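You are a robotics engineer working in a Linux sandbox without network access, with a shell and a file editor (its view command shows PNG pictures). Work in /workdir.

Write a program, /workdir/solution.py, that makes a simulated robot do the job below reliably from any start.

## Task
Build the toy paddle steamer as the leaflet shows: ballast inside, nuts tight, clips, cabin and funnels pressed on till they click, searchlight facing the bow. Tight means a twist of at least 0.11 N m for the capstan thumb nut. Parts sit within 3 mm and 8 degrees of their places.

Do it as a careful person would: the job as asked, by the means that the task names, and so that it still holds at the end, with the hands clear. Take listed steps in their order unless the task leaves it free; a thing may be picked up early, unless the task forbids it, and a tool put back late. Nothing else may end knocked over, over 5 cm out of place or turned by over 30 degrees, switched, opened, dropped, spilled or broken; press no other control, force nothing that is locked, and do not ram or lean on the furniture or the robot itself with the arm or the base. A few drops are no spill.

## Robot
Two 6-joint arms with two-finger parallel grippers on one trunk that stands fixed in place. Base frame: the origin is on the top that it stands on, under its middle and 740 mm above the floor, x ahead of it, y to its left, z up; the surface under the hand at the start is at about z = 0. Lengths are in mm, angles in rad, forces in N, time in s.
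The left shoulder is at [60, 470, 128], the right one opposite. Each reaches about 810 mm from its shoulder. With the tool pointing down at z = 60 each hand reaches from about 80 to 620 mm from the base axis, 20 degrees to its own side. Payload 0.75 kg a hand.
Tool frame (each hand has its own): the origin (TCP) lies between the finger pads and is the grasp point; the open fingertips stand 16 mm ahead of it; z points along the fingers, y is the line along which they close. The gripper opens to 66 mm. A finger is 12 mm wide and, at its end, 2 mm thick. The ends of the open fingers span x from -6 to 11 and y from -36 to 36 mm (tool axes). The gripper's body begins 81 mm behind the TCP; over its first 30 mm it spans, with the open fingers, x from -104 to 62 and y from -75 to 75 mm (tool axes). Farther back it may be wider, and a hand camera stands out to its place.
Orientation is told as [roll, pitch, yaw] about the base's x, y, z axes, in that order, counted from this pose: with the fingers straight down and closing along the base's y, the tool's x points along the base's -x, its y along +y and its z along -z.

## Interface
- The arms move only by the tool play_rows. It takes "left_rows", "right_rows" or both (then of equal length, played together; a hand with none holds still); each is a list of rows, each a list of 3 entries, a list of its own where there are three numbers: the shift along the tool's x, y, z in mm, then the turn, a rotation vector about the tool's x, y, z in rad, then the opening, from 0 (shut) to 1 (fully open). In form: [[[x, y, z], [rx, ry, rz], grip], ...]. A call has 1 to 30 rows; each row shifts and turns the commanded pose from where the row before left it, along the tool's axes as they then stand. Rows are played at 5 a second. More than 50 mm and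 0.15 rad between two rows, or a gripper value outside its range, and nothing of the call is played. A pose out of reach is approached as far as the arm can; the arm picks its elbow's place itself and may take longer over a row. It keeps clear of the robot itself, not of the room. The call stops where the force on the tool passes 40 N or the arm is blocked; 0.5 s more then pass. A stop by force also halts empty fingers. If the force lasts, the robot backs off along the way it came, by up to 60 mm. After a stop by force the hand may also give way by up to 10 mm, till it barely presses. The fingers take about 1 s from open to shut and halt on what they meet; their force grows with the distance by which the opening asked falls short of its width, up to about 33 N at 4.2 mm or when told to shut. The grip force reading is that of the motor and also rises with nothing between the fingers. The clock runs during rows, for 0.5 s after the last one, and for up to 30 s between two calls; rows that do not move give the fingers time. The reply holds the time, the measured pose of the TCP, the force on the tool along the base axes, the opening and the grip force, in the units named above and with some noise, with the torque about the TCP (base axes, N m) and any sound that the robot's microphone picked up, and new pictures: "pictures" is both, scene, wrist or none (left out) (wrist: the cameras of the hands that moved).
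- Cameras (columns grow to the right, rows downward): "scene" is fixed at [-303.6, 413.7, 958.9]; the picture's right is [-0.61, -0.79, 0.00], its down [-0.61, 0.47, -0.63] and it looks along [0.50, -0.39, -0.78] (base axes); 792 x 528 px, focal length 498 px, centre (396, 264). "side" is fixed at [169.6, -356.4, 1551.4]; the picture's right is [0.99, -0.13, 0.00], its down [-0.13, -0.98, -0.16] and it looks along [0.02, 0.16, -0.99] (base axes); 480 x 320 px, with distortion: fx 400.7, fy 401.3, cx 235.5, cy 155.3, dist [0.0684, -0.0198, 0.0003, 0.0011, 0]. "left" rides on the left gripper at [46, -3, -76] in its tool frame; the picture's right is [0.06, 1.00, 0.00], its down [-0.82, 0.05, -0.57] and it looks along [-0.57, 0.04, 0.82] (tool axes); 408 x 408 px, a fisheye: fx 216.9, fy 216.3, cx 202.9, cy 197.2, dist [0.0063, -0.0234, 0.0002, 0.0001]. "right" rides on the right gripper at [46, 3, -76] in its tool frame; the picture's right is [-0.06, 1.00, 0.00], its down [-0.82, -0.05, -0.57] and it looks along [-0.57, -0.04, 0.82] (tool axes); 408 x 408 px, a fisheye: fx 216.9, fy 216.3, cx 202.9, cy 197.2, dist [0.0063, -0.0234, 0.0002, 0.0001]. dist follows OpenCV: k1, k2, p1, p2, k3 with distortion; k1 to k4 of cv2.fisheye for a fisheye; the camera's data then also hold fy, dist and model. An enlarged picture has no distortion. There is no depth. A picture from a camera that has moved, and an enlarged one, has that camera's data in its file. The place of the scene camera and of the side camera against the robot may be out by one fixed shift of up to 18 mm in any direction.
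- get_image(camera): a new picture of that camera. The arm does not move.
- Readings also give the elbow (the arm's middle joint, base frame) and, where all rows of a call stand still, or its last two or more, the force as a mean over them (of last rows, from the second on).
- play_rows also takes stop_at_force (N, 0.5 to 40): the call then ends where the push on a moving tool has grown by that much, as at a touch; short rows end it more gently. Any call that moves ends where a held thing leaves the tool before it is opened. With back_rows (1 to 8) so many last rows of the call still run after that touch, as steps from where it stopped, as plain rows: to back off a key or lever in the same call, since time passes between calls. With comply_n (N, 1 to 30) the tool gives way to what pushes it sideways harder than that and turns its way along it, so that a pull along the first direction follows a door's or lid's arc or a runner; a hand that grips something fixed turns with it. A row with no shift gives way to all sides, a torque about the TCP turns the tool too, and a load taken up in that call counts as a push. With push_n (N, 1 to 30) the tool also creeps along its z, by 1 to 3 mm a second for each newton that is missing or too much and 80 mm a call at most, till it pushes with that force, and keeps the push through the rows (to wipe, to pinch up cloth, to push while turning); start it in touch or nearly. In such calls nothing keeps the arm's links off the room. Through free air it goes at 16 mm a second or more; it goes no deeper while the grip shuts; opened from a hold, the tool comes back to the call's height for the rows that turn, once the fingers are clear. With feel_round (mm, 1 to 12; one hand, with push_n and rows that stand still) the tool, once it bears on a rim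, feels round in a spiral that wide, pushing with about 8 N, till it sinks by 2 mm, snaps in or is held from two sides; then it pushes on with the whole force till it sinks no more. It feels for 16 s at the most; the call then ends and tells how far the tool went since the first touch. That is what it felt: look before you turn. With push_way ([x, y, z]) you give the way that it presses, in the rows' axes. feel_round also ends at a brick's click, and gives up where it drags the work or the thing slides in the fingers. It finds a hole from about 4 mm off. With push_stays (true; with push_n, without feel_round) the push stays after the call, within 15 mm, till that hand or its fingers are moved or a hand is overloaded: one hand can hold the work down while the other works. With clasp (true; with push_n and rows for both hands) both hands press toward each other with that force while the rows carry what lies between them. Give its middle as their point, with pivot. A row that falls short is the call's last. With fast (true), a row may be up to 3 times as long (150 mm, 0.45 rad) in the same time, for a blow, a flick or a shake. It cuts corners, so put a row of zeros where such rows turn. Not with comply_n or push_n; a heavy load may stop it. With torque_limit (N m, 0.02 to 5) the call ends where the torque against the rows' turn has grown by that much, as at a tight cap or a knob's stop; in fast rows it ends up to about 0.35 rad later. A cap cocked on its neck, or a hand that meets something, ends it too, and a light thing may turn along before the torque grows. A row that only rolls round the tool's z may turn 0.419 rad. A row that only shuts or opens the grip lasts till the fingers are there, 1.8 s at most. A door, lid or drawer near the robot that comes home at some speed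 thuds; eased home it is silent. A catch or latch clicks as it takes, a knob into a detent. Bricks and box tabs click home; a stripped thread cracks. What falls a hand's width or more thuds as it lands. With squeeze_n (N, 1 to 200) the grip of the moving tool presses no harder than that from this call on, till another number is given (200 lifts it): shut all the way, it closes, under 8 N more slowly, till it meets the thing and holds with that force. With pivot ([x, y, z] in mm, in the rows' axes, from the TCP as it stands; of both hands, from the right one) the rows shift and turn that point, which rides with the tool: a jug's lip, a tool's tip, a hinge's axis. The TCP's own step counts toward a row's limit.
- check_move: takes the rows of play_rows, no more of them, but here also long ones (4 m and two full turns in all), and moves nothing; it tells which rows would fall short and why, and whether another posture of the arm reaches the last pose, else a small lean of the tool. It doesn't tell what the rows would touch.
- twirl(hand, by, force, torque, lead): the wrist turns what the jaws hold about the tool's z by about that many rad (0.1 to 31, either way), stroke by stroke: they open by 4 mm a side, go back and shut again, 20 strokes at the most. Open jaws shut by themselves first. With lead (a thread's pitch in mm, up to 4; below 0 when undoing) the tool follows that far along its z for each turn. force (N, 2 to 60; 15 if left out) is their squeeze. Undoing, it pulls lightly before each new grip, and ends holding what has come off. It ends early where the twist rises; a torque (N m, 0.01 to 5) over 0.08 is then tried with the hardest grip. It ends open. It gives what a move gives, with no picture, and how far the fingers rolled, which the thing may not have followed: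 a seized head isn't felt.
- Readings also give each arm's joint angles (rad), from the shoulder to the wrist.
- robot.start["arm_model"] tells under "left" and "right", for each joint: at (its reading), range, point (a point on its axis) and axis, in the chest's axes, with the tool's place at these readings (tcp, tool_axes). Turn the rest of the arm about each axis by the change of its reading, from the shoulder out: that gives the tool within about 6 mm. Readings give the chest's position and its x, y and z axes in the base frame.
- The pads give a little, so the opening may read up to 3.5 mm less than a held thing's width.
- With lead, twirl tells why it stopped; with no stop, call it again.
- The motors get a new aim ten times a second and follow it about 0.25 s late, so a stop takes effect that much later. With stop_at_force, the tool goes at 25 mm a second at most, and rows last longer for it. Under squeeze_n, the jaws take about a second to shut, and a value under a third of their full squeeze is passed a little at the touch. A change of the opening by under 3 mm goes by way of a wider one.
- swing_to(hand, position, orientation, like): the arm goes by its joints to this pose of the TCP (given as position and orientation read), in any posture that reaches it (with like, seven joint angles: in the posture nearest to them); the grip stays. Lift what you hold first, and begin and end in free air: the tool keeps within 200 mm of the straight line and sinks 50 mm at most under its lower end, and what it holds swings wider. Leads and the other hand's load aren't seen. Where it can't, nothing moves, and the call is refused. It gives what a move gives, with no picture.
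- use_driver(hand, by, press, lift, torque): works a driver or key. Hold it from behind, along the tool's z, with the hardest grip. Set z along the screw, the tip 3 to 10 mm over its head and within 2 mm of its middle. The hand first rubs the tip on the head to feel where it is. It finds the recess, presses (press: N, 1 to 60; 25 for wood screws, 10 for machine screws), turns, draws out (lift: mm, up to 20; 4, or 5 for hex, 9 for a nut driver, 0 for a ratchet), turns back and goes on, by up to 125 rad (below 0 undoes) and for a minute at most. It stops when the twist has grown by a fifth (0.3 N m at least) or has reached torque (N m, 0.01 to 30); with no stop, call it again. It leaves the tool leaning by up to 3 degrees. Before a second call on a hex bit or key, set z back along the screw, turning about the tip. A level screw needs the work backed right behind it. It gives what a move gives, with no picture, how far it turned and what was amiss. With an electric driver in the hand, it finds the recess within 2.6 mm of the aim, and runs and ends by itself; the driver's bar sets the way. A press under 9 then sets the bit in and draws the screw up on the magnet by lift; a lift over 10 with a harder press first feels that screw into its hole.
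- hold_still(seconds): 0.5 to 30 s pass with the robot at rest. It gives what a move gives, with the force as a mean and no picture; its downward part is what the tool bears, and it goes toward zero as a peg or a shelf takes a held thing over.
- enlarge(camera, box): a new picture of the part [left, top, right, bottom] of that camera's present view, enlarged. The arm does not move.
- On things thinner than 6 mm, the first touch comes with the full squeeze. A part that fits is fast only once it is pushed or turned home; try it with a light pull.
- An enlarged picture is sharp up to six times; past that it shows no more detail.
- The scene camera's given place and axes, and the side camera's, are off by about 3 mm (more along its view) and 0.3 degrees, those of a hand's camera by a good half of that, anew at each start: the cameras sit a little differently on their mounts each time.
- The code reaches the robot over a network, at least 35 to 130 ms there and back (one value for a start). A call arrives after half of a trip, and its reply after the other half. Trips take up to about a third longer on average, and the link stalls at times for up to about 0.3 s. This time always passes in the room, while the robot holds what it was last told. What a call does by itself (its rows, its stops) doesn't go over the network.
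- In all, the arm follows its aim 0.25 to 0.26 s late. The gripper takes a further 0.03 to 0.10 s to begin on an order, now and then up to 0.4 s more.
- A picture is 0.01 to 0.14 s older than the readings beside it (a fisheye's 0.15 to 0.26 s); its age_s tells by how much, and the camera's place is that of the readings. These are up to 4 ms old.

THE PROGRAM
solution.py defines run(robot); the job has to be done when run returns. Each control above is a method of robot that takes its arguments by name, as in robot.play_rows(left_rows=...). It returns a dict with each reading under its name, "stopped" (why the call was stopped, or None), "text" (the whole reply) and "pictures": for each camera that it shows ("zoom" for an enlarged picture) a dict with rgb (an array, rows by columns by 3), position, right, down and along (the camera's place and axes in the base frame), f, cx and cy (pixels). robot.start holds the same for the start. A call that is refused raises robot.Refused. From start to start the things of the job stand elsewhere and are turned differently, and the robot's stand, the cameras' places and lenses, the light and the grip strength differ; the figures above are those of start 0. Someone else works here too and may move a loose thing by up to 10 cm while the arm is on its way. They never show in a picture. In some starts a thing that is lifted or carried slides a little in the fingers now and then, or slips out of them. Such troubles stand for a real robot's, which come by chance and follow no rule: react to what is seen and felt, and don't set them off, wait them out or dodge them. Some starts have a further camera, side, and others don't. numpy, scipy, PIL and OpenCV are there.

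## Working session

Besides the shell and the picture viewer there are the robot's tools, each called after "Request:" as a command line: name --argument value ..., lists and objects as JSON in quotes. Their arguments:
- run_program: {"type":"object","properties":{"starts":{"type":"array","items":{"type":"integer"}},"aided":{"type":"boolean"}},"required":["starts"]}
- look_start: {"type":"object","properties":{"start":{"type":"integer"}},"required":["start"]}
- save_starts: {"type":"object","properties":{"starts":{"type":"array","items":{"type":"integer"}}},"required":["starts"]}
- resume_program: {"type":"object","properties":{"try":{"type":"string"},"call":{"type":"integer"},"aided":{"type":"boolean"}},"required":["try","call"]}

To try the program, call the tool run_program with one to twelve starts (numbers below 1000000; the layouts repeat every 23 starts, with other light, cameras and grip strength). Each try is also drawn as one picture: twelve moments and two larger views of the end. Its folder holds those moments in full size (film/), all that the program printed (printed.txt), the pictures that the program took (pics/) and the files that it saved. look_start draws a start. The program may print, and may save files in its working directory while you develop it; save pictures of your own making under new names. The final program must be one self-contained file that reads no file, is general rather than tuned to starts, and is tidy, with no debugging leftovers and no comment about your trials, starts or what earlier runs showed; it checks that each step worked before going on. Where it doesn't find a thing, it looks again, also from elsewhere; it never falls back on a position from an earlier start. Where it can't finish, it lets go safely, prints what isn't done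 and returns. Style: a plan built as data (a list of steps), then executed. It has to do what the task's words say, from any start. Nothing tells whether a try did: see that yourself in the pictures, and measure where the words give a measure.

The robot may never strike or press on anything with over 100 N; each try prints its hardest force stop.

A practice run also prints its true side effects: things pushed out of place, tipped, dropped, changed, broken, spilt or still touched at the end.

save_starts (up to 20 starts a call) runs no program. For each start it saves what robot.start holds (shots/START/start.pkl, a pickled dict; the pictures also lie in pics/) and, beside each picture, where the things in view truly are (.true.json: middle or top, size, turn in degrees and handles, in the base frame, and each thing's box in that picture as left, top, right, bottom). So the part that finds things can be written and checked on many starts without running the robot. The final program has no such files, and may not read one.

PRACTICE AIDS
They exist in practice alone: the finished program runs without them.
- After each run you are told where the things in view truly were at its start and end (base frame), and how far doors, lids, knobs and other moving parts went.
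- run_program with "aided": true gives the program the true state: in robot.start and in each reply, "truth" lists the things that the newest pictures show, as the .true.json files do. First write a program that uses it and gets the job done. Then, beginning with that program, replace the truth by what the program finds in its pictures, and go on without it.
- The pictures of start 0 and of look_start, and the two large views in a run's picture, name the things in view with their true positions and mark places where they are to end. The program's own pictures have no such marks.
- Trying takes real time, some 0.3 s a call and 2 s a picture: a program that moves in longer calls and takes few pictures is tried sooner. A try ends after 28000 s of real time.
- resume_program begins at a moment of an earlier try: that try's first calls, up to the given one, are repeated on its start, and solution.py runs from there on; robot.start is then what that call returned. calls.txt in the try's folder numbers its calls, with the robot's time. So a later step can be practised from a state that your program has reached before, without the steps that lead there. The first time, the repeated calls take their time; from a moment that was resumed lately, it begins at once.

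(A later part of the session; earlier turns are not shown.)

```bash
cd /workdir && cat src/h_job.py src/j_plan.py
```

```text
# ---------------------------------------------------------------- the job

ROLLS = {"pennant": (-5, 0, 5), "searchlight": range(-30, 31, 6)}   # turns to try for parts that roll between the pads
LANDMARKS = ("hull", "deck", "cabin", "funnel", "wheelhouse", "roof")   # the parts by which the boat is followed
ABOARD = 20.0   # a part higher than this is on the boat, where it may be perched on anything


class Missing(Trouble):
    """A thing is not where it was last seen."""

    def __init__(self, thing):
        super().__init__(f"the {thing.name} is not where it was")
        self.thing = thing


def levelled(T, z=None):
    return at(T[0, 3], T[1, 3], T[2, 3] if z is None else z, yaw_of(T))


def nearest_variant(name, T, like):
    """Pose T, turned to the one of its look-alike yaws that is nearest to another pose's."""
    order, turn = KINDS[name].order, yaw_of(inv(T) @ like)
    return T @ at(yaw=turn - wrap(turn, 2 * PI / order) if order else turn)


class Workplace:
    """The robot at its bench: moves the arms about and keeps track of the things."""

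    def __init__(self, robot):
        self.robot, self.bench = Listening(robot), Bench()
        self.arms = [Arm(self.robot, side) for side in ("left", "right")]
        self.scene_shift, self.hull = np.zeros(3), Thing("hull", at())
        self.hull.place = at()
        self.held, self.holder, self.in_hand, self.held_width = None, None, None, 0.0

    # -- moving

    def parking(self, arm, reach=240):
        return arm.chain.solve(pose(arm.chain.shoulder * [1, 1, 0] + [reach, -10 * np.sign(arm.chain.shoulder[1]), 280], DOWNWARD))

    def park(self, arm, reach=240):
        if np.abs(arm.q - self.parking(arm, reach)).max() > 0.15:
            self.drive(arm, self.parking(arm, reach))

    def make_way(self, middle, radius):
        """Park both arms where they hide least of a round patch from the fixed camera."""
        fixed, patch = View(self.robot.start["pictures"]["scene"]), TABLE[norm(TABLE - middle * [1, 1, 0]) < radius][::9] + 30 * UP
        for arm in self.arms:
            self.park(arm, max((240, 330, 420), key=lambda reach: in_sight(
                fixed, patch, arm.links(self.parking(arm, reach))).mean() - reach / 3000))

    def load(self):
        """Balls in the tool's frame that cover the held part."""
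        return np.c_[apply(self.in_hand, self.held.mesh.spots[:80]), np.full(80, 2.0)]

    def drive(self, arm, q, leeway=20):
        if arm.chain.room(q) < -0.05:
            raise Trouble("a pose is out of reach")
        stopped = arm.follow(self.bench.route(arm, q, self.load() if self.holder is arm else None, leeway), rest=2)
        self.check_hold()
        if stopped:
            raise Trouble(f"the {arm.side} arm was stopped: {stopped}")

    def travel(self, arm, q, leeway=20):
        for other in self.arms:
            if other is not arm:
                self.park(other)
        self.drive(arm, q, leeway)
        if norm(gap(arm.tool, arm.chain.forward(q))[:3]) > 10:
            self.drive(arm, q)

    def check_hold(self):
        if self.held and self.holder.width < self.held_width - 6.5:
            raise Lost(f"the {self.held.name} slipped out of the fingers")

    # -- seeing

    def scene_view(self, middle, radius):
        """The table as the fixed camera sees it, pieced together from enlargements."""
        self.make_way(middle, radius)
        whole = View(self.robot.picture("scene"))
        pixels = whole.project(TABLE[12:-12:4, 8:-8:4].reshape(-1, 3) + 20 * UP)
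        rgb, (width, height) = cv2.resize(whole.rgb, None, fx=4, fy=4, interpolation=cv2.INTER_CUBIC), whole.size
        for i, j in np.unique(pixels[whole.shows(pixels)] // (whole.size // 4), axis=0).astype(int):
            box = np.array([i, j, i + 1, j + 1]) * np.tile(whole.size // 4, 2)
            zoom = self.robot.picture("scene", box.tolist())
            rgb[j * height:(j + 1) * height, i * width:(i + 1) * width] = zoom["rgb"]
        view = View({**zoom, "rgb": rgb, "cx": zoom["cx"] + i * width, "cy": zoom["cy"] + j * height})
        view.T[:3, 3] += self.scene_shift
        view.fingers = [(POLE, at())] + [link for arm in self.arms for link in arm.links(arm.q)]
        view.balance()
        return view

    def spot_hull(self):
        """A picture of the fixed camera that shows the bare hull, and the hull's pose in it."""
        for y, radius in (0, 240), (130, 120), (-130, 120):
            scene = self.scene_view(np.array([320, y, 0]), radius)
            for hull in hunt(scene, "hull", [], scene.fingers, (np.array([300, 0]), 280)):
                log("spot", score=hull.score, at=hull.T[:3, 3])  # dev
                if hull.score > 0.25:
                    return scene, Fit([scene.crop(hull.middle, 210).shrunk(1.5)], alone(hull.mesh), hull.T, firmness(20, 12, 0.3, 3),
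                                      screens=scene.fingers, reach=(8, 5, 3, 2, 1.5)).T
        raise Trouble("the hull is not in sight")

    def survey(self):
        """Find the hull and calibrate the arms on it, anew if it was moved meanwhile; then find the parts."""
        scene, seen = self.spot_hull()
        self.bench.things = [self.hull] + hunt(scene, "leaflet", [], scene.fingers, (np.array([600, 0]), 220))[:1]
        for _ in range(3):
            self.hull.T, before = levelled(seen, 0), seen
            calibrated = self.calibrate()
            scene, seen = self.spot_hull()
            log("hull", moved=gap(before, seen), calibrated=calibrated)  # dev
            if calibrated and norm(gap(before, seen)[:2]) < 4 and abs(gap(before, seen)[5]) < DEG:
                break
        else:
            raise Trouble("the hands' cameras do not make out the hull")
        self.scene_shift = self.hull.T[:3, 3] - seen[:3, 3]
        scene.T[:3, 3] += self.scene_shift
        self.bench.things = [self.hull]
        for name, middle in (("leaflet", (600, 0)), ("hull tray", (330, 330)), ("fittings tray", (330, -370))):
            self.bench.things += hunt(scene, name, self.bench.things, scene.fingers, region=(np.array(middle), 200))[:1]
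        for thing in self.bench.things:
            thing.T, thing.score = levelled(thing.T, 0), 1.0
        for tray in self.bench.named("fittings tray"):
            self.bench.walls = tray.T[:2, 3] + ALCOVE
        self.bench.search(scene, scene.fingers)
        self.bench.mark_bare(scene, scene.fingers)
        log("scene", view=scene.shrunk(2), things=self.bench.things)  # dev
        self.sweep(self.bench.unexplained(12, 4) & (TABLE[..., 0] >= 0))
        self.bench.mark_clutter()

    def calibrate(self):
        """Look at the hull from varied postures of each arm. Returns whether enough of the pictures were of use."""
        calibration = Calibration(self.arms, self.hull)
        for arm in self.arms:
            arm.offsets = np.zeros(6)
        for arm in self.arms:
            towards = unit((arm.chain.shoulder - self.hull.T[:3, 3]) * [1, 1, 0])
            options, leans = (np.concatenate(v) for v in zip(*[
                self.bench.viewpoints(arm, self.hull.T[:3, 3] + 40 * UP + shift * towards, 230) for shift in (10, 60)]))
            chosen = [options[np.argmin(norm(options - arm.q) + 5 * leans)]]
            while len(chosen) < 8:
                apart = norm((options[:, None] - np.array(chosen)) * [1, 1, 1, 1, 1, 0.45]).min(axis=1)
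                chosen.append(options[np.argmax(apart)])
            woods = []
            for q in chosen[:1] + sorted(chosen[1:5], key=lambda q: q[5]) + chosen[5:]:
                self.travel(arm, q)
                view = arm.look()
                if calibration.add(arm, view):
                    woods.append(view.balance())
                log("calibrate", view=view, side=arm.side, T=self.hull.T, offsets=arm.offsets / DEG, good=len(woods))  # dev
                if len(woods) == 5:
                    break
            if len(woods) < 3:
                return False
            arm.wood = np.median(woods, axis=0)
        return True

    def inspect(self, point, radius=115):
        """Look down on a place with a hand's camera and search it for parts."""
        options = []
        for arm in self.arms:
            for distance in (290, 240):
                for q, lean in zip(*self.bench.viewpoints(arm, point, distance)):
                    options.append((3 * lean + 0.15 * norm(q - arm.q) + (distance < 290) + 0.001 * norm(point - arm.chain.shoulder),
                                    arm.side, tuple(q), arm))
        for *_, q, arm in sorted(options)[:12:3]:
            try:
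                self.travel(arm, np.array(q), leeway=8)
            except NoWay:
                continue
            view = arm.look(point[None], radius)
            self.bench.search(view, view.fingers, (point, 1.4 * radius))
            self.bench.mark_bare(view, view.fingers)
            log("inspect", view=view, side=arm.side, point=point, things=self.bench.things)  # dev
            return

    def sweep(self, cells, until_found=None):
        """Inspect those of these cells that were not seen bare and the parts in doubt, or all until a part is found."""
        reach = np.min([norm(TABLE[..., :2] - arm.chain.shoulder[:2]) for arm in self.arms], axis=0)
        cells = cells & (reach < 700) & self.bench.on_table(TABLE, 40, 10)
        for leaflet in self.bench.named("leaflet"):
            local = apply(inv(leaflet.T), TABLE)
            cells &= (local[..., 0] < -5) | (np.abs(local[..., 1]) > 220)
        done = np.zeros_like(cells)
        for _ in range(40):
            todo = cells if until_found else cells & ~self.bench.bare
            todo = cv2.morphologyEx(todo.astype(np.uint8), cv2.MORPH_OPEN, np.ones((4, 4))) > 0
            for thing in self.bench.loose():
                todo |= (norm(TABLE[..., :2] - thing.middle[:2]) < 40) & (thing.score < SURE) & (thing.name in self.bench.wanted())
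            todo = (todo & ~done).astype(np.float32)
            if not todo.any() or (until_found and not self.bench.lacks(until_found)):
                break
            worth = cv2.GaussianBlur(todo, (0, 0), 12) ** 0.3 - np.min(
                [norm(TABLE - arm.tool[:3, 3]) + 400 * (np.abs(arm.q - self.parking(arm)).max() < 0.15) for arm in self.arms], axis=0) / 2000
            point = TABLE.reshape(-1, 3)[np.argmax(np.where(cv2.GaussianBlur(todo, (0, 0), 8) > 0.002, worth, -9))]
            point = TABLE[(todo > 0) & (norm(TABLE - point) < max(110, norm(TABLE[todo > 0] - point).min() + 20))].mean(axis=0)
            self.inspect(point)
            done |= norm(TABLE - point) < 112

    def refine(self, view, name, T, screens):
        """A loose part's pose from a close picture: it stands level on its floor unless the picture shows otherwise."""
        mesh, reach = MESHES[name], (4, 2.5, 1.5, 0.8, 0.5)
        floor = floor_level(T[:3, 3], self.bench.things)
        perched = KINDS[name].perch and T[2, 3] > floor + KINDS[name].perch / 2
        fit = Fit([view], alone(mesh), T, firmness(10, 0.8, 0.4, 10), levelled(T, floor + perched * KINDS[name].perch), screens, reach)
        if fit.support < 0.9 or T[2, 3] > ABOARD:
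            free = Fit([view], alone(mesh), T, firmness(10, 3, 8, 10), screens=screens, reach=reach)
            if free.support > fit.support + 0.08 and (T[2, 3] > ABOARD or -4 < apply(free.T, mesh.points)[:, 2].min() - floor < 10):
                fit = free
        paint, _ = paint_match(view, mesh, fit.T, screens)
        return Thing(name, fit.T, min(fit.support, fit.all_round, 1.0) * (0.4 + 0.6 * paint))

    def locate(self, arm, thing, margin=25):
        """Measure a loose part's pose with a hand's camera."""
        view = arm.look(apply(thing.T, thing.mesh.points), margin)
        others = [other for other in self.bench.things if other is not thing and other.score >= SURE]
        screens = view.fingers + self.bench.screens([thing])
        guesses = [thing] + hunt(view, thing.name, others, view.fingers, (thing.middle, margin + 10))[:2]
        best = max((self.refine(view, thing.name, guess.T, screens) for guess in guesses), key=lambda found: found.score)
        log("locate", view=view, name=thing.name, T=best.T, score=best.score, moved=gap(thing.T, nearest_variant(thing.name, best.T, thing.T)))  # dev
        if best.score < 0.5:
            raise Missing(thing)
        thing.T, thing.score = nearest_variant(thing.name, best.T, thing.T), max(best.score, thing.score, SURE)

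    def find_again(self, name, near=None):
        """Search for a kind of part: near a point, with the fixed camera, among its look-alikes, then all over the table."""
        bench = self.bench
        if near is not None:
            self.inspect(near * [1, 1, 0], 135)
        if name in bench.wanted():
            known = bench.loose()
            scene = self.scene_view(np.array([320, 0, 0]), 600) if near is None else self.scene_view(near, 130)
            bench.search(scene, scene.fingers, names=[name])
            for thing in set(bench.loose()) - set(known):
                thing.score = min(thing.score, DOUBTFUL)
        alike = [thing for thing in bench.loose() if KINDS[thing.name].paint == KINDS[name].paint]
        for thing in sorted(alike, key=lambda thing: (thing.name != name, thing.score)):
            if bench.lacks(name):
                thing.score = min(thing.score, DOUBTFUL)
                self.inspect(thing.middle * [1, 1, 0])
        if bench.lacks(name):
            self.sweep(np.ones_like(bench.bare), name)

    def held_body(self):
        return [(self.held.mesh, self.holder.tool @ self.in_hand)] if self.held else []

    def see_held(self, view, screens=()):
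        """Measure how the part sits in the fingers; it may have slid or tipped between the pads."""
        arm, mesh, screens = self.holder, self.held.mesh, view.fingers + list(screens)
        T = arm.tool @ self.in_hand
        if self.held.name == "pennant":
            T = flag_turned(view, T, screens, 70)
        pads = arm.tool @ at(3, 0, FINGER_LENGTH - KINDS[self.held.name].deep)

        def fitted(start, spreads, reach=(1.5, 1, 0.6, 0.4)):
            return Fit([view], alone(mesh), start, firmness_in(pads, start[:3, 3], spreads), screens=screens, reach=reach)

        def rating(fit):
            slid = inv(pads) @ fit.T @ inv(T) @ pads
            paint, _ = paint_match(view, mesh, fit.T, screens)
            return (fit.support * min(fit.seen / max(still.seen, 1), 1) * (1 + paint) / 2
                    - 0.008 * norm(slid[:3, 3]) - 0.003 * norm(rotvec(slid)) / DEG)

        firmly = 0.7, 0.4, 0.5, 0.7, 1.0, 1.5
        fit = still = fitted(T, firmly)
        if still.support < 0.95 and self.held.name in ROLLS:
            starts = [pose(y * pads[:3, 1]) @ T @ at(yaw=yaw * DEG) for y in (-1.3, 0, 1.3) for yaw in ROLLS[self.held.name]]
            fit = still = max((fitted(start, firmly) for start in starts), key=rating)
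        if still.support < 0.93:
            starts = [pads @ pose((x, 0, z), rot([0, pitch * DEG, 0])) @ inv(pads) @ T
                      for x in (-4, 0, 4) for z in (-5, 0, 5) for pitch in (-9, 0, 9)]
            rough = max((fitted(start, (3, 0.5, 3, 1.5, 6, 3), (3, 2, 1, 0.6)) for start in starts), key=rating)
            slid = fitted(rough.T, (1.5, 0.4, 1.5, 1, 3, 1.5))
            fit = slid if rating(slid) > rating(still) + 0.03 else still
        log("held", view=view, name=self.held.name, T=fit.T, support=[still.support, fit.support], seen=fit.seen, tool=arm.tool, moved=gap(self.in_hand, inv(arm.tool) @ fit.T))  # dev
        if fit.support > 0.4:
            self.in_hand = inv(arm.tool) @ fit.T

    def move_boat(self, T):
        for thing in self.bench.things:
            if thing.place is not None:
                thing.T = T @ thing.place

    def match_boat(self, view, T, reach=(5, 3, 2, 1.2, 0.8)):
        """Fit the boat, as far as it is built, to a picture: how well it is borne out, and its pose."""
        aboard = [thing for thing in self.bench.things if thing.place is not None]
        base = [(thing.mesh, thing.place) for thing in aboard if thing.name in LANDMARKS]
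        screens = [(thing.mesh, T @ thing.place) for thing in aboard if thing.name not in LANDMARKS]
        screens += view.fingers + self.held_body() + self.bench.screens(aboard)
        fit = Fit([view], base, T, firmness(8, 2, 0.35, 2), levelled(T, 0), screens, reach, 600)
        return fit.support * min(fit.seen / 60, 1.0), fit.T

    def see_boat(self, arm, strays=((6, 3 * DEG), (14, 7 * DEG))):
        """Follow the boat, which slides easily, with a hand's camera. Returns whether it was made out."""
        view = arm.look()
        best, T = self.match_boat(view, self.hull.T)
        for shift, turn in strays:
            if best < 0.7:
                tried = [self.match_boat(view, self.hull.T @ at(x, y, 0, yaw)) for x, y in circle(shift, 6) for yaw in (-turn, 0, turn)]
                best, T = max([(best, T)] + [(support - 0.08, T) for support, T in tried], key=lambda item: item[0])
        log("boat", view=view, T=T, support=best, moved=gap(self.hull.T, T), things=[t for t in self.bench.things if t.place is not None])  # dev
        if best > 0.5:
            self.move_boat(T)
        return best > 0.5

    def boat_in(self, scene):
        """How well the fixed camera's picture bears out the boat near where it was, and its pose."""
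        boat = joined([(thing.mesh, thing.place) for thing in self.bench.things if thing.place is not None])
        bare = ~boat.hides(apply(inv(self.hull.T), scene.T[:3, 3]), boat.spots)
        boat.spots, boat.spot_normals, boat.spot_paint = boat.spots[bare], boat.spot_normals[bare], boat.spot_paint[bare]
        guesses = [T for rank in slide(scene, boat, [self.hull.T @ at(yaw=yaw * DEG) for yaw in range(-90, 91, 4)], 150, 3, 3)
                   for _, T in rank]
        return max((self.match_boat(scene.crop(apply(T, boat.middle), 210).shrunk(1.5), T, (8, 5, 3, 2, 1.5))
                    for T in [self.hull.T] + guesses), key=lambda item: item[0])

    def find_boat(self):
        """Search for the boat with the fixed camera."""
        scene = self.scene_view(self.hull.middle, 180)
        best, T = self.boat_in(scene)
        log("findboat", view=scene.crop(self.hull.middle, 300), support=best, moved=gap(self.hull.T, T), things=[Thing(t.name, T @ t.place) for t in self.bench.things if t.place is not None])  # dev
        if best < 0.45:
            raise Trouble("the boat is not in sight")
        self.move_boat(levelled(T, 0))

    def peek_at_boat(self, arm, over):
        """Measure the boat's pose from both sides of a tool pose from which the held part hides it."""
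        sightings = []
        for side in (1, -1):
            for aside, rise in ((100, 5), (100, 30), (80, 45)):
                T = lifted(over, rise) @ at(y=side * aside)
                q = arm.chain.solve(T)
                if arm.chain.room(q) > 0.05 and self.bench.margins(T, np.r_[hand_balls(FULL_OPENING), self.load()]).min() > 15:
                    self.travel(arm, q)
                    if self.see_boat(arm, strays=()):
                        sightings.append(self.hull.T)
                    break
        if sightings:
            self.move_boat(nudged(sightings[0], gap(sightings[0], sightings[-1]) / 2))
        return bool(sightings)


# ---------------------------------------------------------------- the leaflet

SEARCH = [(0, 0), (0.9, 0), (-0.9, 0), (0, 0.8), (0, -0.8), (1.7, 0), (-1.7, 0)]   # mm along the tool's x and y
PITCH, THREAD_LENGTH = 1.0, 6.7   # mm that a nut sinks in a turn, and in all
STROKE, LIGHT_STROKES = 2.7, 6    # the wrist turns a nut from minus to plus this many rad, so many times
SQUEEZE, TIGHT = 22, 0.16         # N on a nut, and the twist to be felt in N m, well over the 0.11 asked for

# Each part goes on an earlier one: its seat in that one's frame, how deep they engage, and how it is made fast.
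Step = collections.namedtuple("Step", "label name on seat depth finish")
PLAN = [
    Step("paddle wheel", "paddle wheel", "hull", at(-135.5, 0, 7), 11, "lay"),
    Step("ballast", "ballast", "hull", at(15, 0, 8), 4, "lay"),
    Step("port clip", "clip", "hull", at(-135.5, 47, 31.3), 11.3, "click"),
    Step("starboard clip", "clip", "hull", at(-135.5, -47, 31.3), 11.3, "click"),
    Step("deck", "deck", "hull", at(39, 0, 40), 17.4, "lay"),
    Step("port life ring", "life ring", "deck", at(-109, 35, 4), 11.8, "lay"),
    Step("starboard life ring", "life ring", "deck", at(-109, -35, 4), 11.8, "lay"),
    Step("stern nut", "nut", "hull", at(-68.2, 0, 44), 13.6, "screw"),
    Step("bow nut", "nut", "hull", at(98.3, 0, 44), 13.6, "screw"),
    Step("cabin", "cabin", "deck", at(-28.8, 0, 4), 11, "click"),
    Step("port funnel", "funnel", "cabin", at(36, 17, 34), 12, "click"),
    Step("starboard funnel", "funnel", "cabin", at(36, -17, 34), 12, "click"),
    Step("wheelhouse", "wheelhouse", "cabin", at(-28, 0, 34), 8, "lay"),
    Step("port crown", "crown", "port funnel", at(z=66), 9, "lay"),
    Step("starboard crown", "crown", "starboard funnel", at(z=66), 9, "lay"),
    Step("roof", "roof", "wheelhouse", at(z=22), 6, "lay"),
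    Step("mast", "mast", "deck", at(107, 0, 4), 17, "lay"),
    Step("searchlight", "searchlight", "roof", at(z=11), 10, "lay"),
    Step("basket", "basket", "mast", at(z=50), 54, "lay"),
    Step("pennant", "pennant", "mast", at(z=82), 22, "lay"),
]
LAST_LOOK = [step for step in PLAN if step.name == "searchlight"]   # it turns freely, so it is checked once more


def run(robot):
    job, undone = Builder(robot), PLAN + LAST_LOOK
    try:
        job.survey()
        while undone:
            job.do(undone[0])
            undone.pop(0)
    except Trouble as trouble:
        print(f"Stopped: {trouble}. Not done: {', '.join(dict.fromkeys(step.label for step in undone))}.")
    job.stand_clear()
    if job.unheard > 0:
        print("A snap fit was pressed home without a click being heard.")
```

```bash
cd /workdir && sed -n 1,330p src/i_build.py
```

```text
class Builder(Workplace):
    """Takes parts, carries them over and fits them."""

    def __init__(self, robot):
        super().__init__(robot)
        self.fitted = {"hull": self.hull}
        self.workers, self.lookouts = {}, {}   # by label: the arm that fitted a part, and its posture when it first checked it
        self.aimed_at, self.snaps_before, self.unheard = None, 0, 0

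    def seat_of(self, step):
        return self.fitted[step.on].T @ step.seat

    # -- choosing grips

    @staticmethod
    def pick_rise(name):
        return max(MESHES[name].points[:, 2].max() - KINDS[name].height + 40, 90 if name == "deck" else 55)

    def pairings(self, name, take, give):
        """The cheapest way to combine costs by lean and yaw of taking a part and of giving it: cost, and which lean and yaw."""
        kind = KINDS[name]
        period = 2 * PI / kind.order if kind.order and name != "crown" else 1e-4
        alike = np.abs(wrap(kind.yaws[:, None] - kind.yaws, period)) < 0.01
        total = take + np.where(alike, give[:, None], np.inf).min(axis=2)
        lean, yaw = np.unravel_index(np.argmin(total), total.shape)
        return total[lean, yaw], lean, yaw

    def plan(self, step, things):
        """Which of these parts to take, with which arm and grip, and where to set it down if it has to change hands."""
        bench, name, rise = self.bench, step.name, self.pick_rise(step.name)
        give = {arm: bench.grasp_costs(arm, name, lifted(self.seat_of(step), 2), step.depth + 30, things) for arm in self.arms}
        for costs in give.values():
            costs[:, KINDS[name].spare] = np.inf
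            if step.finish == "screw":
                costs[1:] = np.inf
            if name == "deck":   # only this way round does the camera see through the bow hole
                costs[:, 0] += 60
                costs += 15 * np.abs(LEANS[:, None])
            if step.on == "mast":   # leaning this way, the held part hides the mast
                costs += 25 * np.maximum(LEANS[:, None], 0)
            if name == "pennant":
                costs[:, 0] += 3
        take = {(thing, arm): bench.grasp_costs(arm, name, thing.T, rise, [thing]) for thing in things for arm in self.arms}
        ways = [(*self.pairings(name, costs, give[arm]), thing, arm, None) for (thing, arm), costs in take.items()]
        best = min(ways, key=lambda way: way[0])
        detour = 8.0 + 6 * (name in ("mast", "funnel", "deck"))
        last = min(self.arms, key=lambda arm: give[arm].min())
        (thing, first), costs = min(take.items(), key=lambda item: item[1].min())
        if best[0] > costs.min() + give[last].min() + detour:
            for poses in bench.relay_spots(thing, (first, last)):
                for T in poses:
                    there = {arm: bench.grasp_costs(arm, name, T, rise, [thing]) for arm in {first, last}}
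                    cost, lean, turn = self.pairings(name, costs, there[first])
                    ways.append((cost + self.pairings(name, there[last], give[last])[0] + detour, lean, turn, thing, first, T))
                best = min(ways, key=lambda way: way[0])
                if best[0] < costs.min() + give[last].min() + detour + 3:
                    break
        cost, lean, yaw, thing, arm, relay = best
        log("plan", name=name, cost=cost, lean=LEANS[lean] / DEG, yaw=KINDS[name].yaws[yaw] / DEG, side=arm.side, at=thing.T[:3, 3], relay=None if relay is None else relay[:3, 3])  # dev
        if cost > 150:
            raise Trouble(f"no grip on the {name} has room")
        return thing, arm, grasp_pose(name, KINDS[name].yaws[yaw], LEANS[lean]), KINDS[name].widths[yaw], relay

    def best_seat(self, seat, rise):
        """Of the look-alike poses on a seat, the turn at which the held part is best let down."""
        turns = variants(self.held.name)
        tools = lifted(seat, 2) @ turns @ inv(self.in_hand)
        costs = self.bench.costs(self.holder, tools, roomy_opening(self.held.name), rise)
        self.aimed_at = tools[np.argmin(costs)]
        if costs.min() > 150:
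            raise Trouble(f"the {self.held.name} cannot be brought there as it is held")
        return turns[np.argmin(costs)]

    # -- taking and setting down

    def take(self, step):
        """Pick up a part for this step. Returns where it has to be set down, if it has to."""
        if not self.bench.likeliest(step.name):
            self.find_again(step.name)
        things = self.bench.likeliest(step.name)
        if not things:
            raise Trouble(f"no {step.name} has been found")
        for _ in range(4):
            thing, arm, grasp, width, relay = self.plan(step, things)
            planned, self.aimed_at, arm.opening = thing.T, thing.T @ grasp, 1.0
            self.travel(arm, arm.chain.solve(lifted(planned @ grasp, self.pick_rise(step.name))))
            self.locate(arm, thing)
            change = gap(planned, thing.T)
            if norm(change[:3]) < 8 and norm(change[3:]) < 5 * DEG:
                break
            things = [thing]
        arm.opening = roomy_opening(step.name) / FULL_OPENING
        arm.settle(lifted(thing.T @ grasp, self.pick_rise(step.name) - 25), within=2.5, speed=120, tries=2)
        arm.settle(lifted(thing.T @ grasp, 6), within=2.0, speed=50, tries=2)
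        close = arm.look(apply(thing.T, thing.mesh.points))
        found = self.refine(close, step.name, thing.T, close.fingers + self.bench.screens([thing]))
        log("close", view=close, name=step.name, T=found.T, score=found.score, moved=gap(thing.T, found.T), tool=arm.tool)  # dev
        if found.score < 0.4:
            arm.rise(self.pick_rise(step.name))
            raise Missing(thing)
        thing.T = found.T
        arm.settle(thing.T @ grasp, within=1.0, tries=8)
        if norm(gap(arm.tool, thing.T @ grasp)[:3]) > 4.5:
            raise Balked(f"the hand does not get to the {step.name}")
        before = arm.tool  # dev
        arm.grip(0)
        in_hand = inv(arm.tool) @ thing.T
        log("grip", name=step.name, width=arm.width, miss=gap(thing.T @ grasp, before), shift=gap(before, arm.tool))  # dev
        if abs(arm.width - width + 1) > 4.5:
            self.let_go(arm, self.pick_rise(step.name))
            raise Missing(thing)
        in_hand[1, 3] -= apply(in_hand, [0, 0, KINDS[step.name].height])[1]
        self.held, self.holder, self.in_hand, self.held_width = thing, arm, in_hand, width
        self.bench.things.remove(thing)
        arm.rise(max(40, step.depth + 15 if thing.T[2, 3] > ABOARD else 0))
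        self.check_hold()
        return relay

    def let_go(self, arm, rise, opening=FULL_OPENING):
        arm.ease()
        arm.grip(opening)
        self.held = self.holder = None
        arm.rise(rise)

    def set_down(self, spot):
        arm, thing = self.holder, self.held
        spot = spot @ self.best_seat(spot, 40)
        self.travel(arm, arm.chain.solve(lifted(spot, 40) @ inv(self.in_hand)))
        self.see_held(arm.look(apply(arm.tool @ self.in_hand, thing.mesh.points)))
        arm.settle(lifted(spot, 7) @ inv(self.in_hand), within=2.0)
        self.check_hold()
        foot = (arm.tool @ self.in_hand)[:3, 3]
        arm.dip(foot, foot[2] - spot[2, 3] + 5)
        log("down", name=thing.name, z=(arm.tool @ self.in_hand)[2, 3] - spot[2, 3])  # dev
        thing.T = levelled(arm.tool @ self.in_hand, spot[2, 3])
        self.bench.things.append(thing)
        self.let_go(arm, self.pick_rise(thing.name), min(roomy_opening(thing.name) + 6, FULL_OPENING))

    def put_aside(self):
        """Set the held part down on the nearest free place."""
        arm, tools = self.holder, variants(self.held.name) @ inv(self.in_hand)
        self.held.T = arm.tool @ self.in_hand
        spots = [T for poses in self.bench.relay_spots(self.held, [arm]) for T in poses]
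        if not spots:
            raise Trouble(f"there is no free place for the {self.held.name}")
        costs = [self.bench.costs(arm, lifted(T, 2) @ tools, roomy_opening(self.held.name), 40).min() for T in spots]
        self.set_down(spots[np.argmin(costs)])

    # -- fitting

    def approach(self, step):
        """Carry the held part over its seat, wherever the boat now stands. Returns its pose where they will meet."""
        arm, rise = self.holder, step.depth + 30
        for _ in range(4):
            seat = self.seat_of(step)
            turn = self.best_seat(seat, rise)
            hidden = step.name == "deck"
            if hidden and not self.peek_at_boat(arm, lifted(seat @ turn, rise) @ inv(self.in_hand)):
                self.find_boat()
            self.travel(arm, arm.chain.solve(lifted(self.seat_of(step) @ turn, rise) @ inv(self.in_hand)))
            if not hidden and not self.see_boat(arm):
                self.find_boat()
            elif norm(gap(seat, self.seat_of(step))[:3]) < 10:
                return self.seat_of(step) @ turn @ at(z=step.depth), turn
        raise Trouble("the boat cannot be made out from above")

    def hover(self, mouth):
        """Bring the held part 5 mm over the mouth; from higher up in two stages, as the first may overshoot."""
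        arm, tool = self.holder, lifted(levelled(mouth), 5) @ inv(self.in_hand)
        if arm.tool[2, 3] > tool[2, 3] + 15:
            arm.line(lifted(tool, 11), speed=60, rest=3)
        arm.settle(tool, within=1.8)
        self.check_hold()

    def see_mouth(self, step, mouth, turn, spread):
        """Measure the held part and the one it goes on in one picture. Returns the better pose where they will meet."""
        arm, mesh = self.holder, self.held.mesh
        view = arm.look(np.r_[apply(arm.tool @ self.in_hand, mesh.points), apply(lifted(mouth, -step.depth), mesh.points)], 8)
        self.see_held(view)
        parents = [self.fitted[step.on]] + [self.fitted.get("deck")] * (step.finish == "screw")
        parents += [thing for thing in self.fitted.values() if thing.name == "clip" and step.name == "deck"]
        back = inv(parents[0].place @ step.seat @ turn @ at(z=step.depth))
        tilt = 2.5 if step.on == "mast" else 0.3
        fit = Fit([view], [(parent.mesh, back @ parent.place) for parent in parents], mouth, firmness(spread, 0.5, tilt, 0.7),
                  screens=view.fingers + self.held_body() + self.bench.screens(parents), reach=(2.5 * spread, 1.5, 1, 0.6, 0.4))
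        log("mouth", view=view, name=parents[0].name, T=fit.T @ back @ parents[0].place, support=fit.support, seen=fit.seen, moved=gap(mouth, fit.T), held=self.held_body()[0][1], hname=self.held.name)  # dev
        return fit.T if fit.support > 0.4 else mouth

    def see_stud(self, mouth):
        """Turn the deck's pose over the hull till its bow hole is over the stud seen through it; None if none shows."""
        arm, belief = self.holder, firmness(2, 0.3, 0.1, 0.1)
        sight = apply(mouth, [BOW_HOLE, 0, 0]) - arm.camera()[:3, 3]
        starts = [at(*xy) for xy in np.r_[[[0, 0]], circle(1, 6), circle(2, 12), circle(3, 18)]]

        def rating(fit):
            return (fit.support - 0.45) * fit.seen ** 0.5

        for x, y in (0, 0), (5, 0), (-5, 0), (0, 5), (0, -5):
            self.hover(at(*sight[:2] * 7 / sight[2]) @ mouth @ at(x, y))
            guess = arm.tool @ self.in_hand @ at(BOW_HOLE)
            view = arm.look(guess[None, :3, 3]).crop(guess[:3, 3], 8)
            hole = max((Fit([view], alone(ROUND_HOLE), guess @ start, belief, reach=(1, 0.6, 0.3)) for start in starts[:19]), key=rating)
            stud = max((Fit([view], alone(STUD_TIP), levelled(hole.T, mouth[2, 3]) @ start, belief, screens=[(PEEPHOLE, hole.T)],
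                            reach=(0.8, 0.5, 0.3)) for start in starts), key=rating)
            along, across, _ = apply(inv(mouth @ at(BOW_HOLE)), (guess + stud.T - hole.T)[:3, 3])
            log("stud", view=view, name="deck", T=hole.T @ at(-BOW_HOLE), hole=hole.support, off=gap(guess, hole.T)[:2] @ mouth[:2, :2], rating=rating(stud), moved=[along, across])  # dev
            if hole.support < 0.7:
                return mouth
            if rating(stud) > 2.8:
                return mouth @ at(CLIP_LINE + along, 0, 0, across / (BOW_HOLE - CLIP_LINE)) @ at(-CLIP_LINE)
        return None

    def line_up(self, step, x, y):
        """Bring the held part just over its seat, so far off. Returns where they meet and the look-alike turn chosen."""
        arm = self.holder
        for _ in range(3):
            mouth, turn = self.approach(step)
            self.hover(self.see_mouth(step, mouth, turn, 1.5))
            mouth = levelled(self.see_mouth(step, mouth, turn, 0.8))
            if step.name != "deck":
                self.trim(at(*levelled(arm.tool @ pose(axes=DOWNWARD))[:2, :2] @ [x, y]) @ mouth)
                return mouth, turn
            mouth = self.see_stud(mouth)
            if mouth is not None:
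                self.hover(mouth)
                self.trim(mouth @ at(BOW_HOLE + y, 0, 0, x / 85) @ at(-BOW_HOLE))
                return mouth, turn
            self.find_boat()
        raise Trouble("the stud does not show through the deck's hole")

    def trim(self, mouth):
        """Correct the wrist until the part, let down by the shoulder, would meet the mouth squarely."""
        arm = self.holder
        if self.sunk(mouth) < -8:
            arm.dip((arm.tool @ self.in_hand)[:3, 3], -self.sunk(mouth) - 5)
        arm.relax()
        for k in range(10):
            part = arm.tool @ self.in_hand
            miss = gap(part, mouth)
            miss[:3] += arm.way_down(part[:3, 3])[0] * miss[2]
            if max(norm(miss[:2]), abs(miss[5]) * self.held.mesh.radius) < 0.4 + 0.04 * k:
                break
            arm.nudge(part[:3, 3], 0.6 * miss[[0, 1, 5]])
        log("trim", tries=k, miss=miss * [1, 1, 1, 57.3, 57.3, 57.3], above=part[2, 3] - mouth[2, 3])  # dev

    def sunk(self, mouth):
        """How far the held part has gone in; the deck, at the higher of its holes."""
        self.check_hold()
        points = [[BOW_HOLE, 0, 0], [-107, 0, 0]] if self.held.name == "deck" else [[0, 0, 0]]
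        return mouth[2, 3] - apply(self.holder.tool @ self.in_hand, points)[:, 2].max()

    def clicked(self):
        return self.robot.snaps > self.snaps_before

    def pushed_back(self):
        """Look how far the held part has been pushed up or aside between the pads, in mm."""
        arm, before = self.holder, self.in_hand
        if self.held.name == "deck":
            self.see_held(arm.look())
            return 0.0
        self.see_held(arm.look(apply(arm.tool @ before, self.held.mesh.points), 10), self.bench.screens())
        slid = gap(arm.tool @ before, arm.tool @ self.in_hand)[:3]
        if slid[2] < -1.5:   # nothing pulls it down: the picture misleads
            self.in_hand = before
            return 0.0
        return norm(slid)

    def enter(self, step, mouth):
        """Start the held part on its peg or in its hole. Returns whether it went in."""
        arm, bite, hover = self.holder, np.clip(step.depth - 1, 7, 10), max(-self.sunk(mouth), 0)
        point, play = mouth[:3, 3], min(2.5 / self.held.mesh.radius, 0.15)
        pivot = apply(mouth, [BOW_HOLE * (step.name == "deck"), 0, 0])
        for action in (lambda: arm.dip(point + hover * UP, hover + bite, hover + 2), lambda: arm.wiggle(pivot, play),
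                       lambda: arm.press(point, 2.0) or arm.wiggle(pivot, play)):
            action()
            if self.clicked() or step.name == "ballast":
                return True
            slid = self.pushed_back()
            miss = gap(mouth, arm.tool @ self.in_hand)  # dev
            log("dip", name=step.name, miss=np.r_[miss[:3] @ levelled(arm.tool @ pose(axes=DOWNWARD))[:3, :3], miss[3:] / DEG], slid=slid)  # dev
            if (arm.tool @ self.in_hand)[2, 2] < np.cos(12 * DEG):
                break
            if self.sunk(mouth) > min(step.depth / 2, 4):
                return True
            if slid > 3:
                break
        return False

    def ease_in(self, step, mouth):
        """Let a started snap fit down by the shoulder; a clip, which can stray along the axle, is kept over its fork."""
        arm = self.holder
        for _ in range(4):
            part, left = arm.tool @ self.in_hand, step.depth - self.sunk(mouth)
            astray = gap(part, mouth)[:3] @ mouth[:3, 1]
            log("ease", left=left, astray=astray, force=arm.force)  # dev
            if self.clicked() or left < 0 or arm.force[2] > BEARING:
                break
            if step.name == "clip" and abs(astray) > 0.7:
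                arm.nudge(part[:3, 3], 0.7 * astray * np.r_[mouth[:2, 1], 0], free=False)
            arm.dip(part[:3, 3], np.clip(left + 0.5, 1.5, 3), straight_after=0)

    def push_home(self, step, mouth):
        """Bring the started part down to its seat. Returns whether it got there."""
        arm, left = self.holder, step.depth - self.sunk(mouth)
        if left < 3 and step.finish == "lay":
            return True
        if step.finish == "click":
            self.ease_in(step, mouth)
        elif left > 4 and step.finish == "lay":
            arm.line(pose((arm.tool @ self.in_hand)[:3, 3] - left * UP, mouth[:3, :3]) @ inv(self.in_hand), speed=40, free=False)
        for newtons in (8, 12) if step.finish == "click" else (2, 4):
            point = apply(arm.tool @ self.in_hand, [0, 0, KINDS[step.name].height])
            arm.press(point, 3 if self.clicked() else newtons)
            left = step.depth - self.sunk(mouth)
            log("press", newtons=newtons, left=left, force=arm.force, heard="snap" * self.clicked())  # dev
            if left < -5 and not self.clicked():
                return False
            if self.clicked() or step.finish == "screw" or (step.finish == "lay" and left < 3):
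                return True
            arm.wiggle(point, min(1.0 / self.held.mesh.radius, 0.08))
        return self.clicked() or (step.name != "clip" and self.sunk(mouth) > min(step.depth / 2, step.depth - 3))

    def fit(self, step):
        """Fit the held part, trying round about if it lands on a rim, and let go of it."""
        arm, thing = self.holder, self.held
        self.snaps_before = self.robot.snaps if step.finish == "click" else np.inf
        for k, (x, y) in enumerate(SEARCH):
            if k == 3:
```

```bash
cd /workdir && sed -n 330,580p src/i_build.py
```

```text
            if k == 3:
                self.find_boat()
            mouth, turn = self.line_up(step, x, y)
            if self.enter(step, mouth) and self.push_home(step, mouth):
                break
            arm.ease()
            arm.rise(self.sunk(mouth) + 20)
        else:
            raise Trouble(f"the {step.name} does not go on")
        place = self.fitted[step.on].place @ step.seat
        thing.place = nearest_variant(step.name, place @ turn, place)
        thing.T = self.hull.T @ thing.place
        self.bench.things.append(thing)
        self.fitted[step.label], self.workers[step.label] = thing, arm
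        self.lookouts.pop(step.label, None)
        if step.finish == "screw":
            self.held = self.holder = None
        else:
            self.let_go(arm, self.pick_rise(step.name) - 15, roomy_opening(step.name))

    # -- pressing home again

    def sprung(self):
        """How many of the parts that have clicked have been heard to come loose again."""
        due = sum(step.finish == "click" and step.label in self.fitted for step in PLAN)
        return due - self.robot.snaps + self.robot.pops - self.unheard

    def press_again(self, thing, newtons):
        """Press on a fitted part with the fingertips; on the cabin, by its roof once that is on."""
        spot, opening = at(z=thing.mesh.points[:, 2].max()), 0
        if thing.name == "cabin":
            spot, opening = (at(-28, 0, 67), 32) if "roof" in self.fitted else (at(-28, 0, 42), 0)
        under = [other for other in self.fitted.values() if norm(other.T[:2, 3] - (thing.T @ spot)[:2, 3]) < 5] + [thing]
        tools = np.array([spot @ at(yaw=yaw * DEG) @ pose(axes=rot([0, lean, 0]) @ DOWNWARD) @ at(-4, 0, -FINGER_LENGTH)
                          for lean in LEANS[:5] for yaw in SQUARELY])
        costs = np.array([self.bench.costs(arm, thing.T @ tools, opening, 40, under) + np.arange(20) // 4 for arm in self.arms])
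        if costs.min() > 150:
            return
        side, best = np.unravel_index(np.argmin(costs), costs.shape)
        arm = self.arms[side]
        for _ in range(2):
            self.travel(arm, arm.chain.solve(lifted(thing.T @ tools[best], 45)))
            arm.grip(FULL_OPENING)
            if self.see_boat(arm):
                break
            self.find_boat()
        arm.grip(opening)
        for height, within in (40, 2.0), (20, 1.5), (4, 1.0):
            arm.settle(lifted(thing.T @ tools[best], height), within)
        point, self.snaps_before = (thing.T @ spot)[:3, 3], self.robot.snaps
        arm.dip(point, 6)
        for share in (0.6, 1.0):
            if not self.clicked():
                arm.press(point, share * newtons)
        log("again", name=thing.name, newtons=newtons, cost=costs.min(), miss=gap(thing.T @ tools[best], arm.tool)[:3], force=arm.force, sprung=self.sprung(), view=arm.look(point[None], 30))  # dev
        arm.ease()
        arm.rise(45)
        arm.grip(FULL_OPENING)

    def make_fast(self):
        """Press the snap fits home in turn, the cabin first and last, until what has come loose has clicked again.

        A click can go unheard, so after the hardest round it is enough that the last sound was one.
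        """
        snapped = [self.fitted[step.label] for step in PLAN[::-1] if step.finish == "click" and step.label in self.fitted]
        cabin = [thing for thing in snapped if thing.name == "cabin"]
        for newtons in (9, 14, 10):
            for thing in cabin + [other for other in snapped if other not in cabin] + cabin:
                if self.sprung() > 0:
                    self.press_again(thing, newtons)
            if newtons > 9 and not self.robot.popped_last:
                break
        self.unheard += self.sprung()

    # -- screwing

    def see_nut(self, arm, nut, height):
        """Where the foot of a started nut is, so high above its seat; None if it does not show there."""
        guess = lifted(nut.T, height)
        view = arm.look(apply(guess, nut.mesh.points), 10)
        fit = max((Fit([view], alone(nut.mesh), guess @ at(x, y), firmness(3, 0.4, 0.3, 10), screens=view.fingers, reach=(2, 1.2, 0.8, 0.5))
                   for x, y in np.r_[[[0, 0]], circle(2, 6)]), key=lambda fit: fit.support)
        log("nut", view=view, name="nut", T=fit.T, support=fit.support, moved=gap(guess, fit.T)[:3], tool=arm.tool)  # dev
        return fit.T[:3, 3] if fit.support > 0.6 else None

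    def regrip(self, arm, nut, height, squeeze):
        """Open, turn the wrist back, and grip the nut squarely where it now stands, so high above its seat."""
        arm.ease()
        arm.grip(roomy_opening("nut"))
        self.move_boat(pose(np.r_[arm.tool[:2, 3] - nut.T[:2, 3], 0]) @ self.hull.T)
        arm.roll(-STROKE - arm.aim[5])
        grasp = at(yaw=yaw_of(arm.tool @ pose(axes=DOWNWARD))) @ grasp_pose("nut", 0, 0)
        for _ in range(3):
            self.see_boat(arm)
            foot = self.see_nut(arm, nut, height)
            arm.settle(pose(nut.T[:3, 3] + height * UP if foot is None else foot) @ grasp, within=1.0, tries=6)
            arm.grip(0, squeeze_n=squeeze)
            if abs(arm.width - KINDS["nut"].width + 1) < 4.5:
                return
            self.let_go(arm, 40, roomy_opening("nut"))
            self.find_boat()
            self.travel(arm, arm.chain.solve(pose(nut.T[:3, 3] + 30 * UP) @ grasp))
        raise Missing(nut)

    def screw_down(self, arm, nut):
        """Run a nut most of the way down in light strokes; then feel for its seat and tighten it, pressing the boat down."""
        idle, twists, squeeze = [], [], SQUEEZE
        for stroke in range(LIGHT_STROKES + 7):
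            height = max(THREAD_LENGTH - stroke * STROKE / PI * PITCH, 0.3)
            self.regrip(arm, nut, height, 6 if stroke < LIGHT_STROKES else squeeze)
            if stroke < LIGHT_STROKES:
                gripped = arm.width
                arm.dip(arm.tool[:3, 3], 1.0, rest=1)
                arm.roll(STROKE - arm.aim[5])
                idle.append(arm.twist)
                if arm.width < gripped - 1:   # it has strayed to the pads' edge, where turning back would strike it
                    self.let_go(arm, 25, roomy_opening("nut"))
                log("stroke", twist=arm.twist, z=arm.tool[2, 3], width=arm.width)  # dev
                continue
            arm.press(arm.tool[:3, 3], 10)
            while arm.aim[5] < STROKE:
                arm.roll(0.1 if twists and twists[-1] > 0.07 else 0.2, rest=1)
                twists.append(arm.twist - np.median(idle))
                if sum(twist > TIGHT for twist in twists[-5:]) >= 3:
                    nut.tight = True
                    log("tight", friction=np.median(idle), stroke=stroke, twists=twists[-12:], z=arm.tool[2, 3])  # dev
                    return
                if len(twists) > 8 and np.median(twists[-8:]) > 0.08:
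                    twists, squeeze = [], squeeze + 5
                    break
            log("loose", friction=np.median(idle), twists=twists[-27:], z=arm.tool[2, 3])  # dev
        raise Trouble("the nut does not get tight")

    def tighten(self, arm, nut):
        try:
            self.screw_down(arm, nut)
        finally:
            arm.ease()
            arm.grip(roomy_opening("nut"), squeeze_n=200)
            arm.rise(self.pick_rise("nut") - 15)

    # -- checking and carrying on

    def sight_seat(self, arm, thing):
        """Whether a fitted part shows at its place; how well it shows, and in which pose."""
        if not self.see_boat(arm):
            q = arm.q
            self.find_boat()
            self.travel(arm, arm.chain.solve(lifted(arm.chain.forward(q), 20), q))
            self.see_boat(arm)
        view = arm.look(apply(thing.T, thing.mesh.points), 12)
        screens = view.fingers + self.bench.screens([thing])
        guess = flag_turned(view, thing.T, screens, 90) if thing.name == "pennant" else thing.T
        fit = max((Fit([view], alone(thing.mesh), guess @ at(yaw=yaw * DEG), firmness(2, 3, 3, 5), screens=screens,
                       reach=(4, 2.5, 1.5, 1, 0.6)) for yaw in ROLLS.get(thing.name, [0])), key=lambda fit: fit.support)
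        shift, turn = apply(fit.T, thing.mesh.middle) - thing.middle, gap(thing.T, fit.T)[3:]
        sight = unit(thing.middle - view.T[:3, 3])
        paint, _ = paint_match(view, thing.mesh, fit.T, screens)
        log("seat", view=view, name=thing.name, T=fit.T, support=fit.support, paint=paint, across=norm(np.cross(shift, sight)), along=shift @ sight, turn=turn / DEG)  # dev
        shown = fit.support > 0.55 and paint > 0.3
        square = thing.name == "nut" or (norm(turn) < 8 * DEG and (thing.name not in ROLLS or abs(turn[2]) < 4.5 * DEG))
        seated = shown and square and norm(np.cross(shift, sight)) < 2.5 and abs(shift @ sight) < 8
        return seated, fit.support * paint - 0.01 * norm(shift), inv(self.hull.T) @ fit.T

    def check_seat(self, step):
        """See that the part sits, from other sides too if in doubt. If it does not, it counts as loose again."""
        thing, arm = self.fitted[step.label], self.workers[step.label]
        lookout = self.lookouts.setdefault(step.label, arm.q)
        arm.grip(FULL_OPENING)
        if norm(arm.q - lookout) > 0.1:
            self.travel(arm, lookout)
        sightings = [self.sight_seat(arm, thing)]
        for _ in range(2):
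            options, leans = self.bench.viewpoints(arm, thing.middle, 170, (0, 20, -20))
            if not sightings[-1][0] and len(options):
                self.travel(arm, options[np.argmin(np.abs(np.abs(options[:, 5] - arm.q[5]) - 2) - leans)])
                sightings.append(self.sight_seat(arm, thing))
        seated, _, place = max(sightings, key=lambda sighting: sighting[:2])
        if not seated and step.finish != "screw" and not self.clicked():
            del self.fitted[step.label]
            thing.T, thing.place = self.hull.T @ place, None
            raise Trouble(f"the {step.label} does not sit")

    def recover(self, step, trouble):
        """After a mishap, get back to empty hands and a known place of the part."""
        log("trouble", what=repr(trouble))  # dev
        if self.aimed_at is not None:
            self.bench.shunned += [self.aimed_at] * (4 if isinstance(trouble, Balked) else 1)
        if isinstance(trouble, Missing):
            self.bench.things.remove(trouble.thing)
            self.fitted.pop(step.label, None)
            self.find_again(step.name, trouble.thing.middle)
        elif self.held:
            arm = self.holder
            arm.ease()
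            where = apply(arm.tool @ self.in_hand, self.held.mesh.middle)
            arm.rise(30)
            try:
                self.check_hold()
                self.put_aside()
            except Lost:
                self.let_go(arm, 20)
                self.find_again(step.name, where)
        else:
            self.draw_back()

    def draw_back(self):
        for arm in self.arms:
            if arm.tool[2, 3] < 200:
                arm.ease()
                arm.rise(30)

    def attempt(self, step):
        """Carry a step on from where it stands. Returns whether it is done, rather than the part passed on."""
        if step.label not in self.fitted:
            relay = self.take(step)
            if relay is not None:
                self.set_down(relay)
                return False
            self.fit(step)
        thing = self.fitted[step.label]
        if step.finish == "screw" and not thing.tight:
            self.tighten(self.workers[step.label], thing)
        self.check_seat(step)
        self.make_fast()
        return True

    def do(self, step):
        """Carry out a step of the plan, going on anew after a mishap."""
        trouble, self.bench.shunned, self.aimed_at = None, [], None
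        for _ in range(10):
            try:
                if trouble:
                    self.recover(step, trouble)
                trouble = None
                if self.attempt(step):
                    return
            except Trouble as mishap:
                trouble = mishap
        raise Trouble(f"the {step.label} cannot be brought to its place ({trouble})")

    def stand_clear(self):
        """Put down whatever is still held, and take the hands away."""
        for action in [self.draw_back] + [self.put_aside] * bool(self.held) + [lambda arm=arm: self.park(arm) for arm in self.arms]:
            try:
                action()
            except Trouble as trouble:
                print(f"While standing clear: {trouble}.")
```

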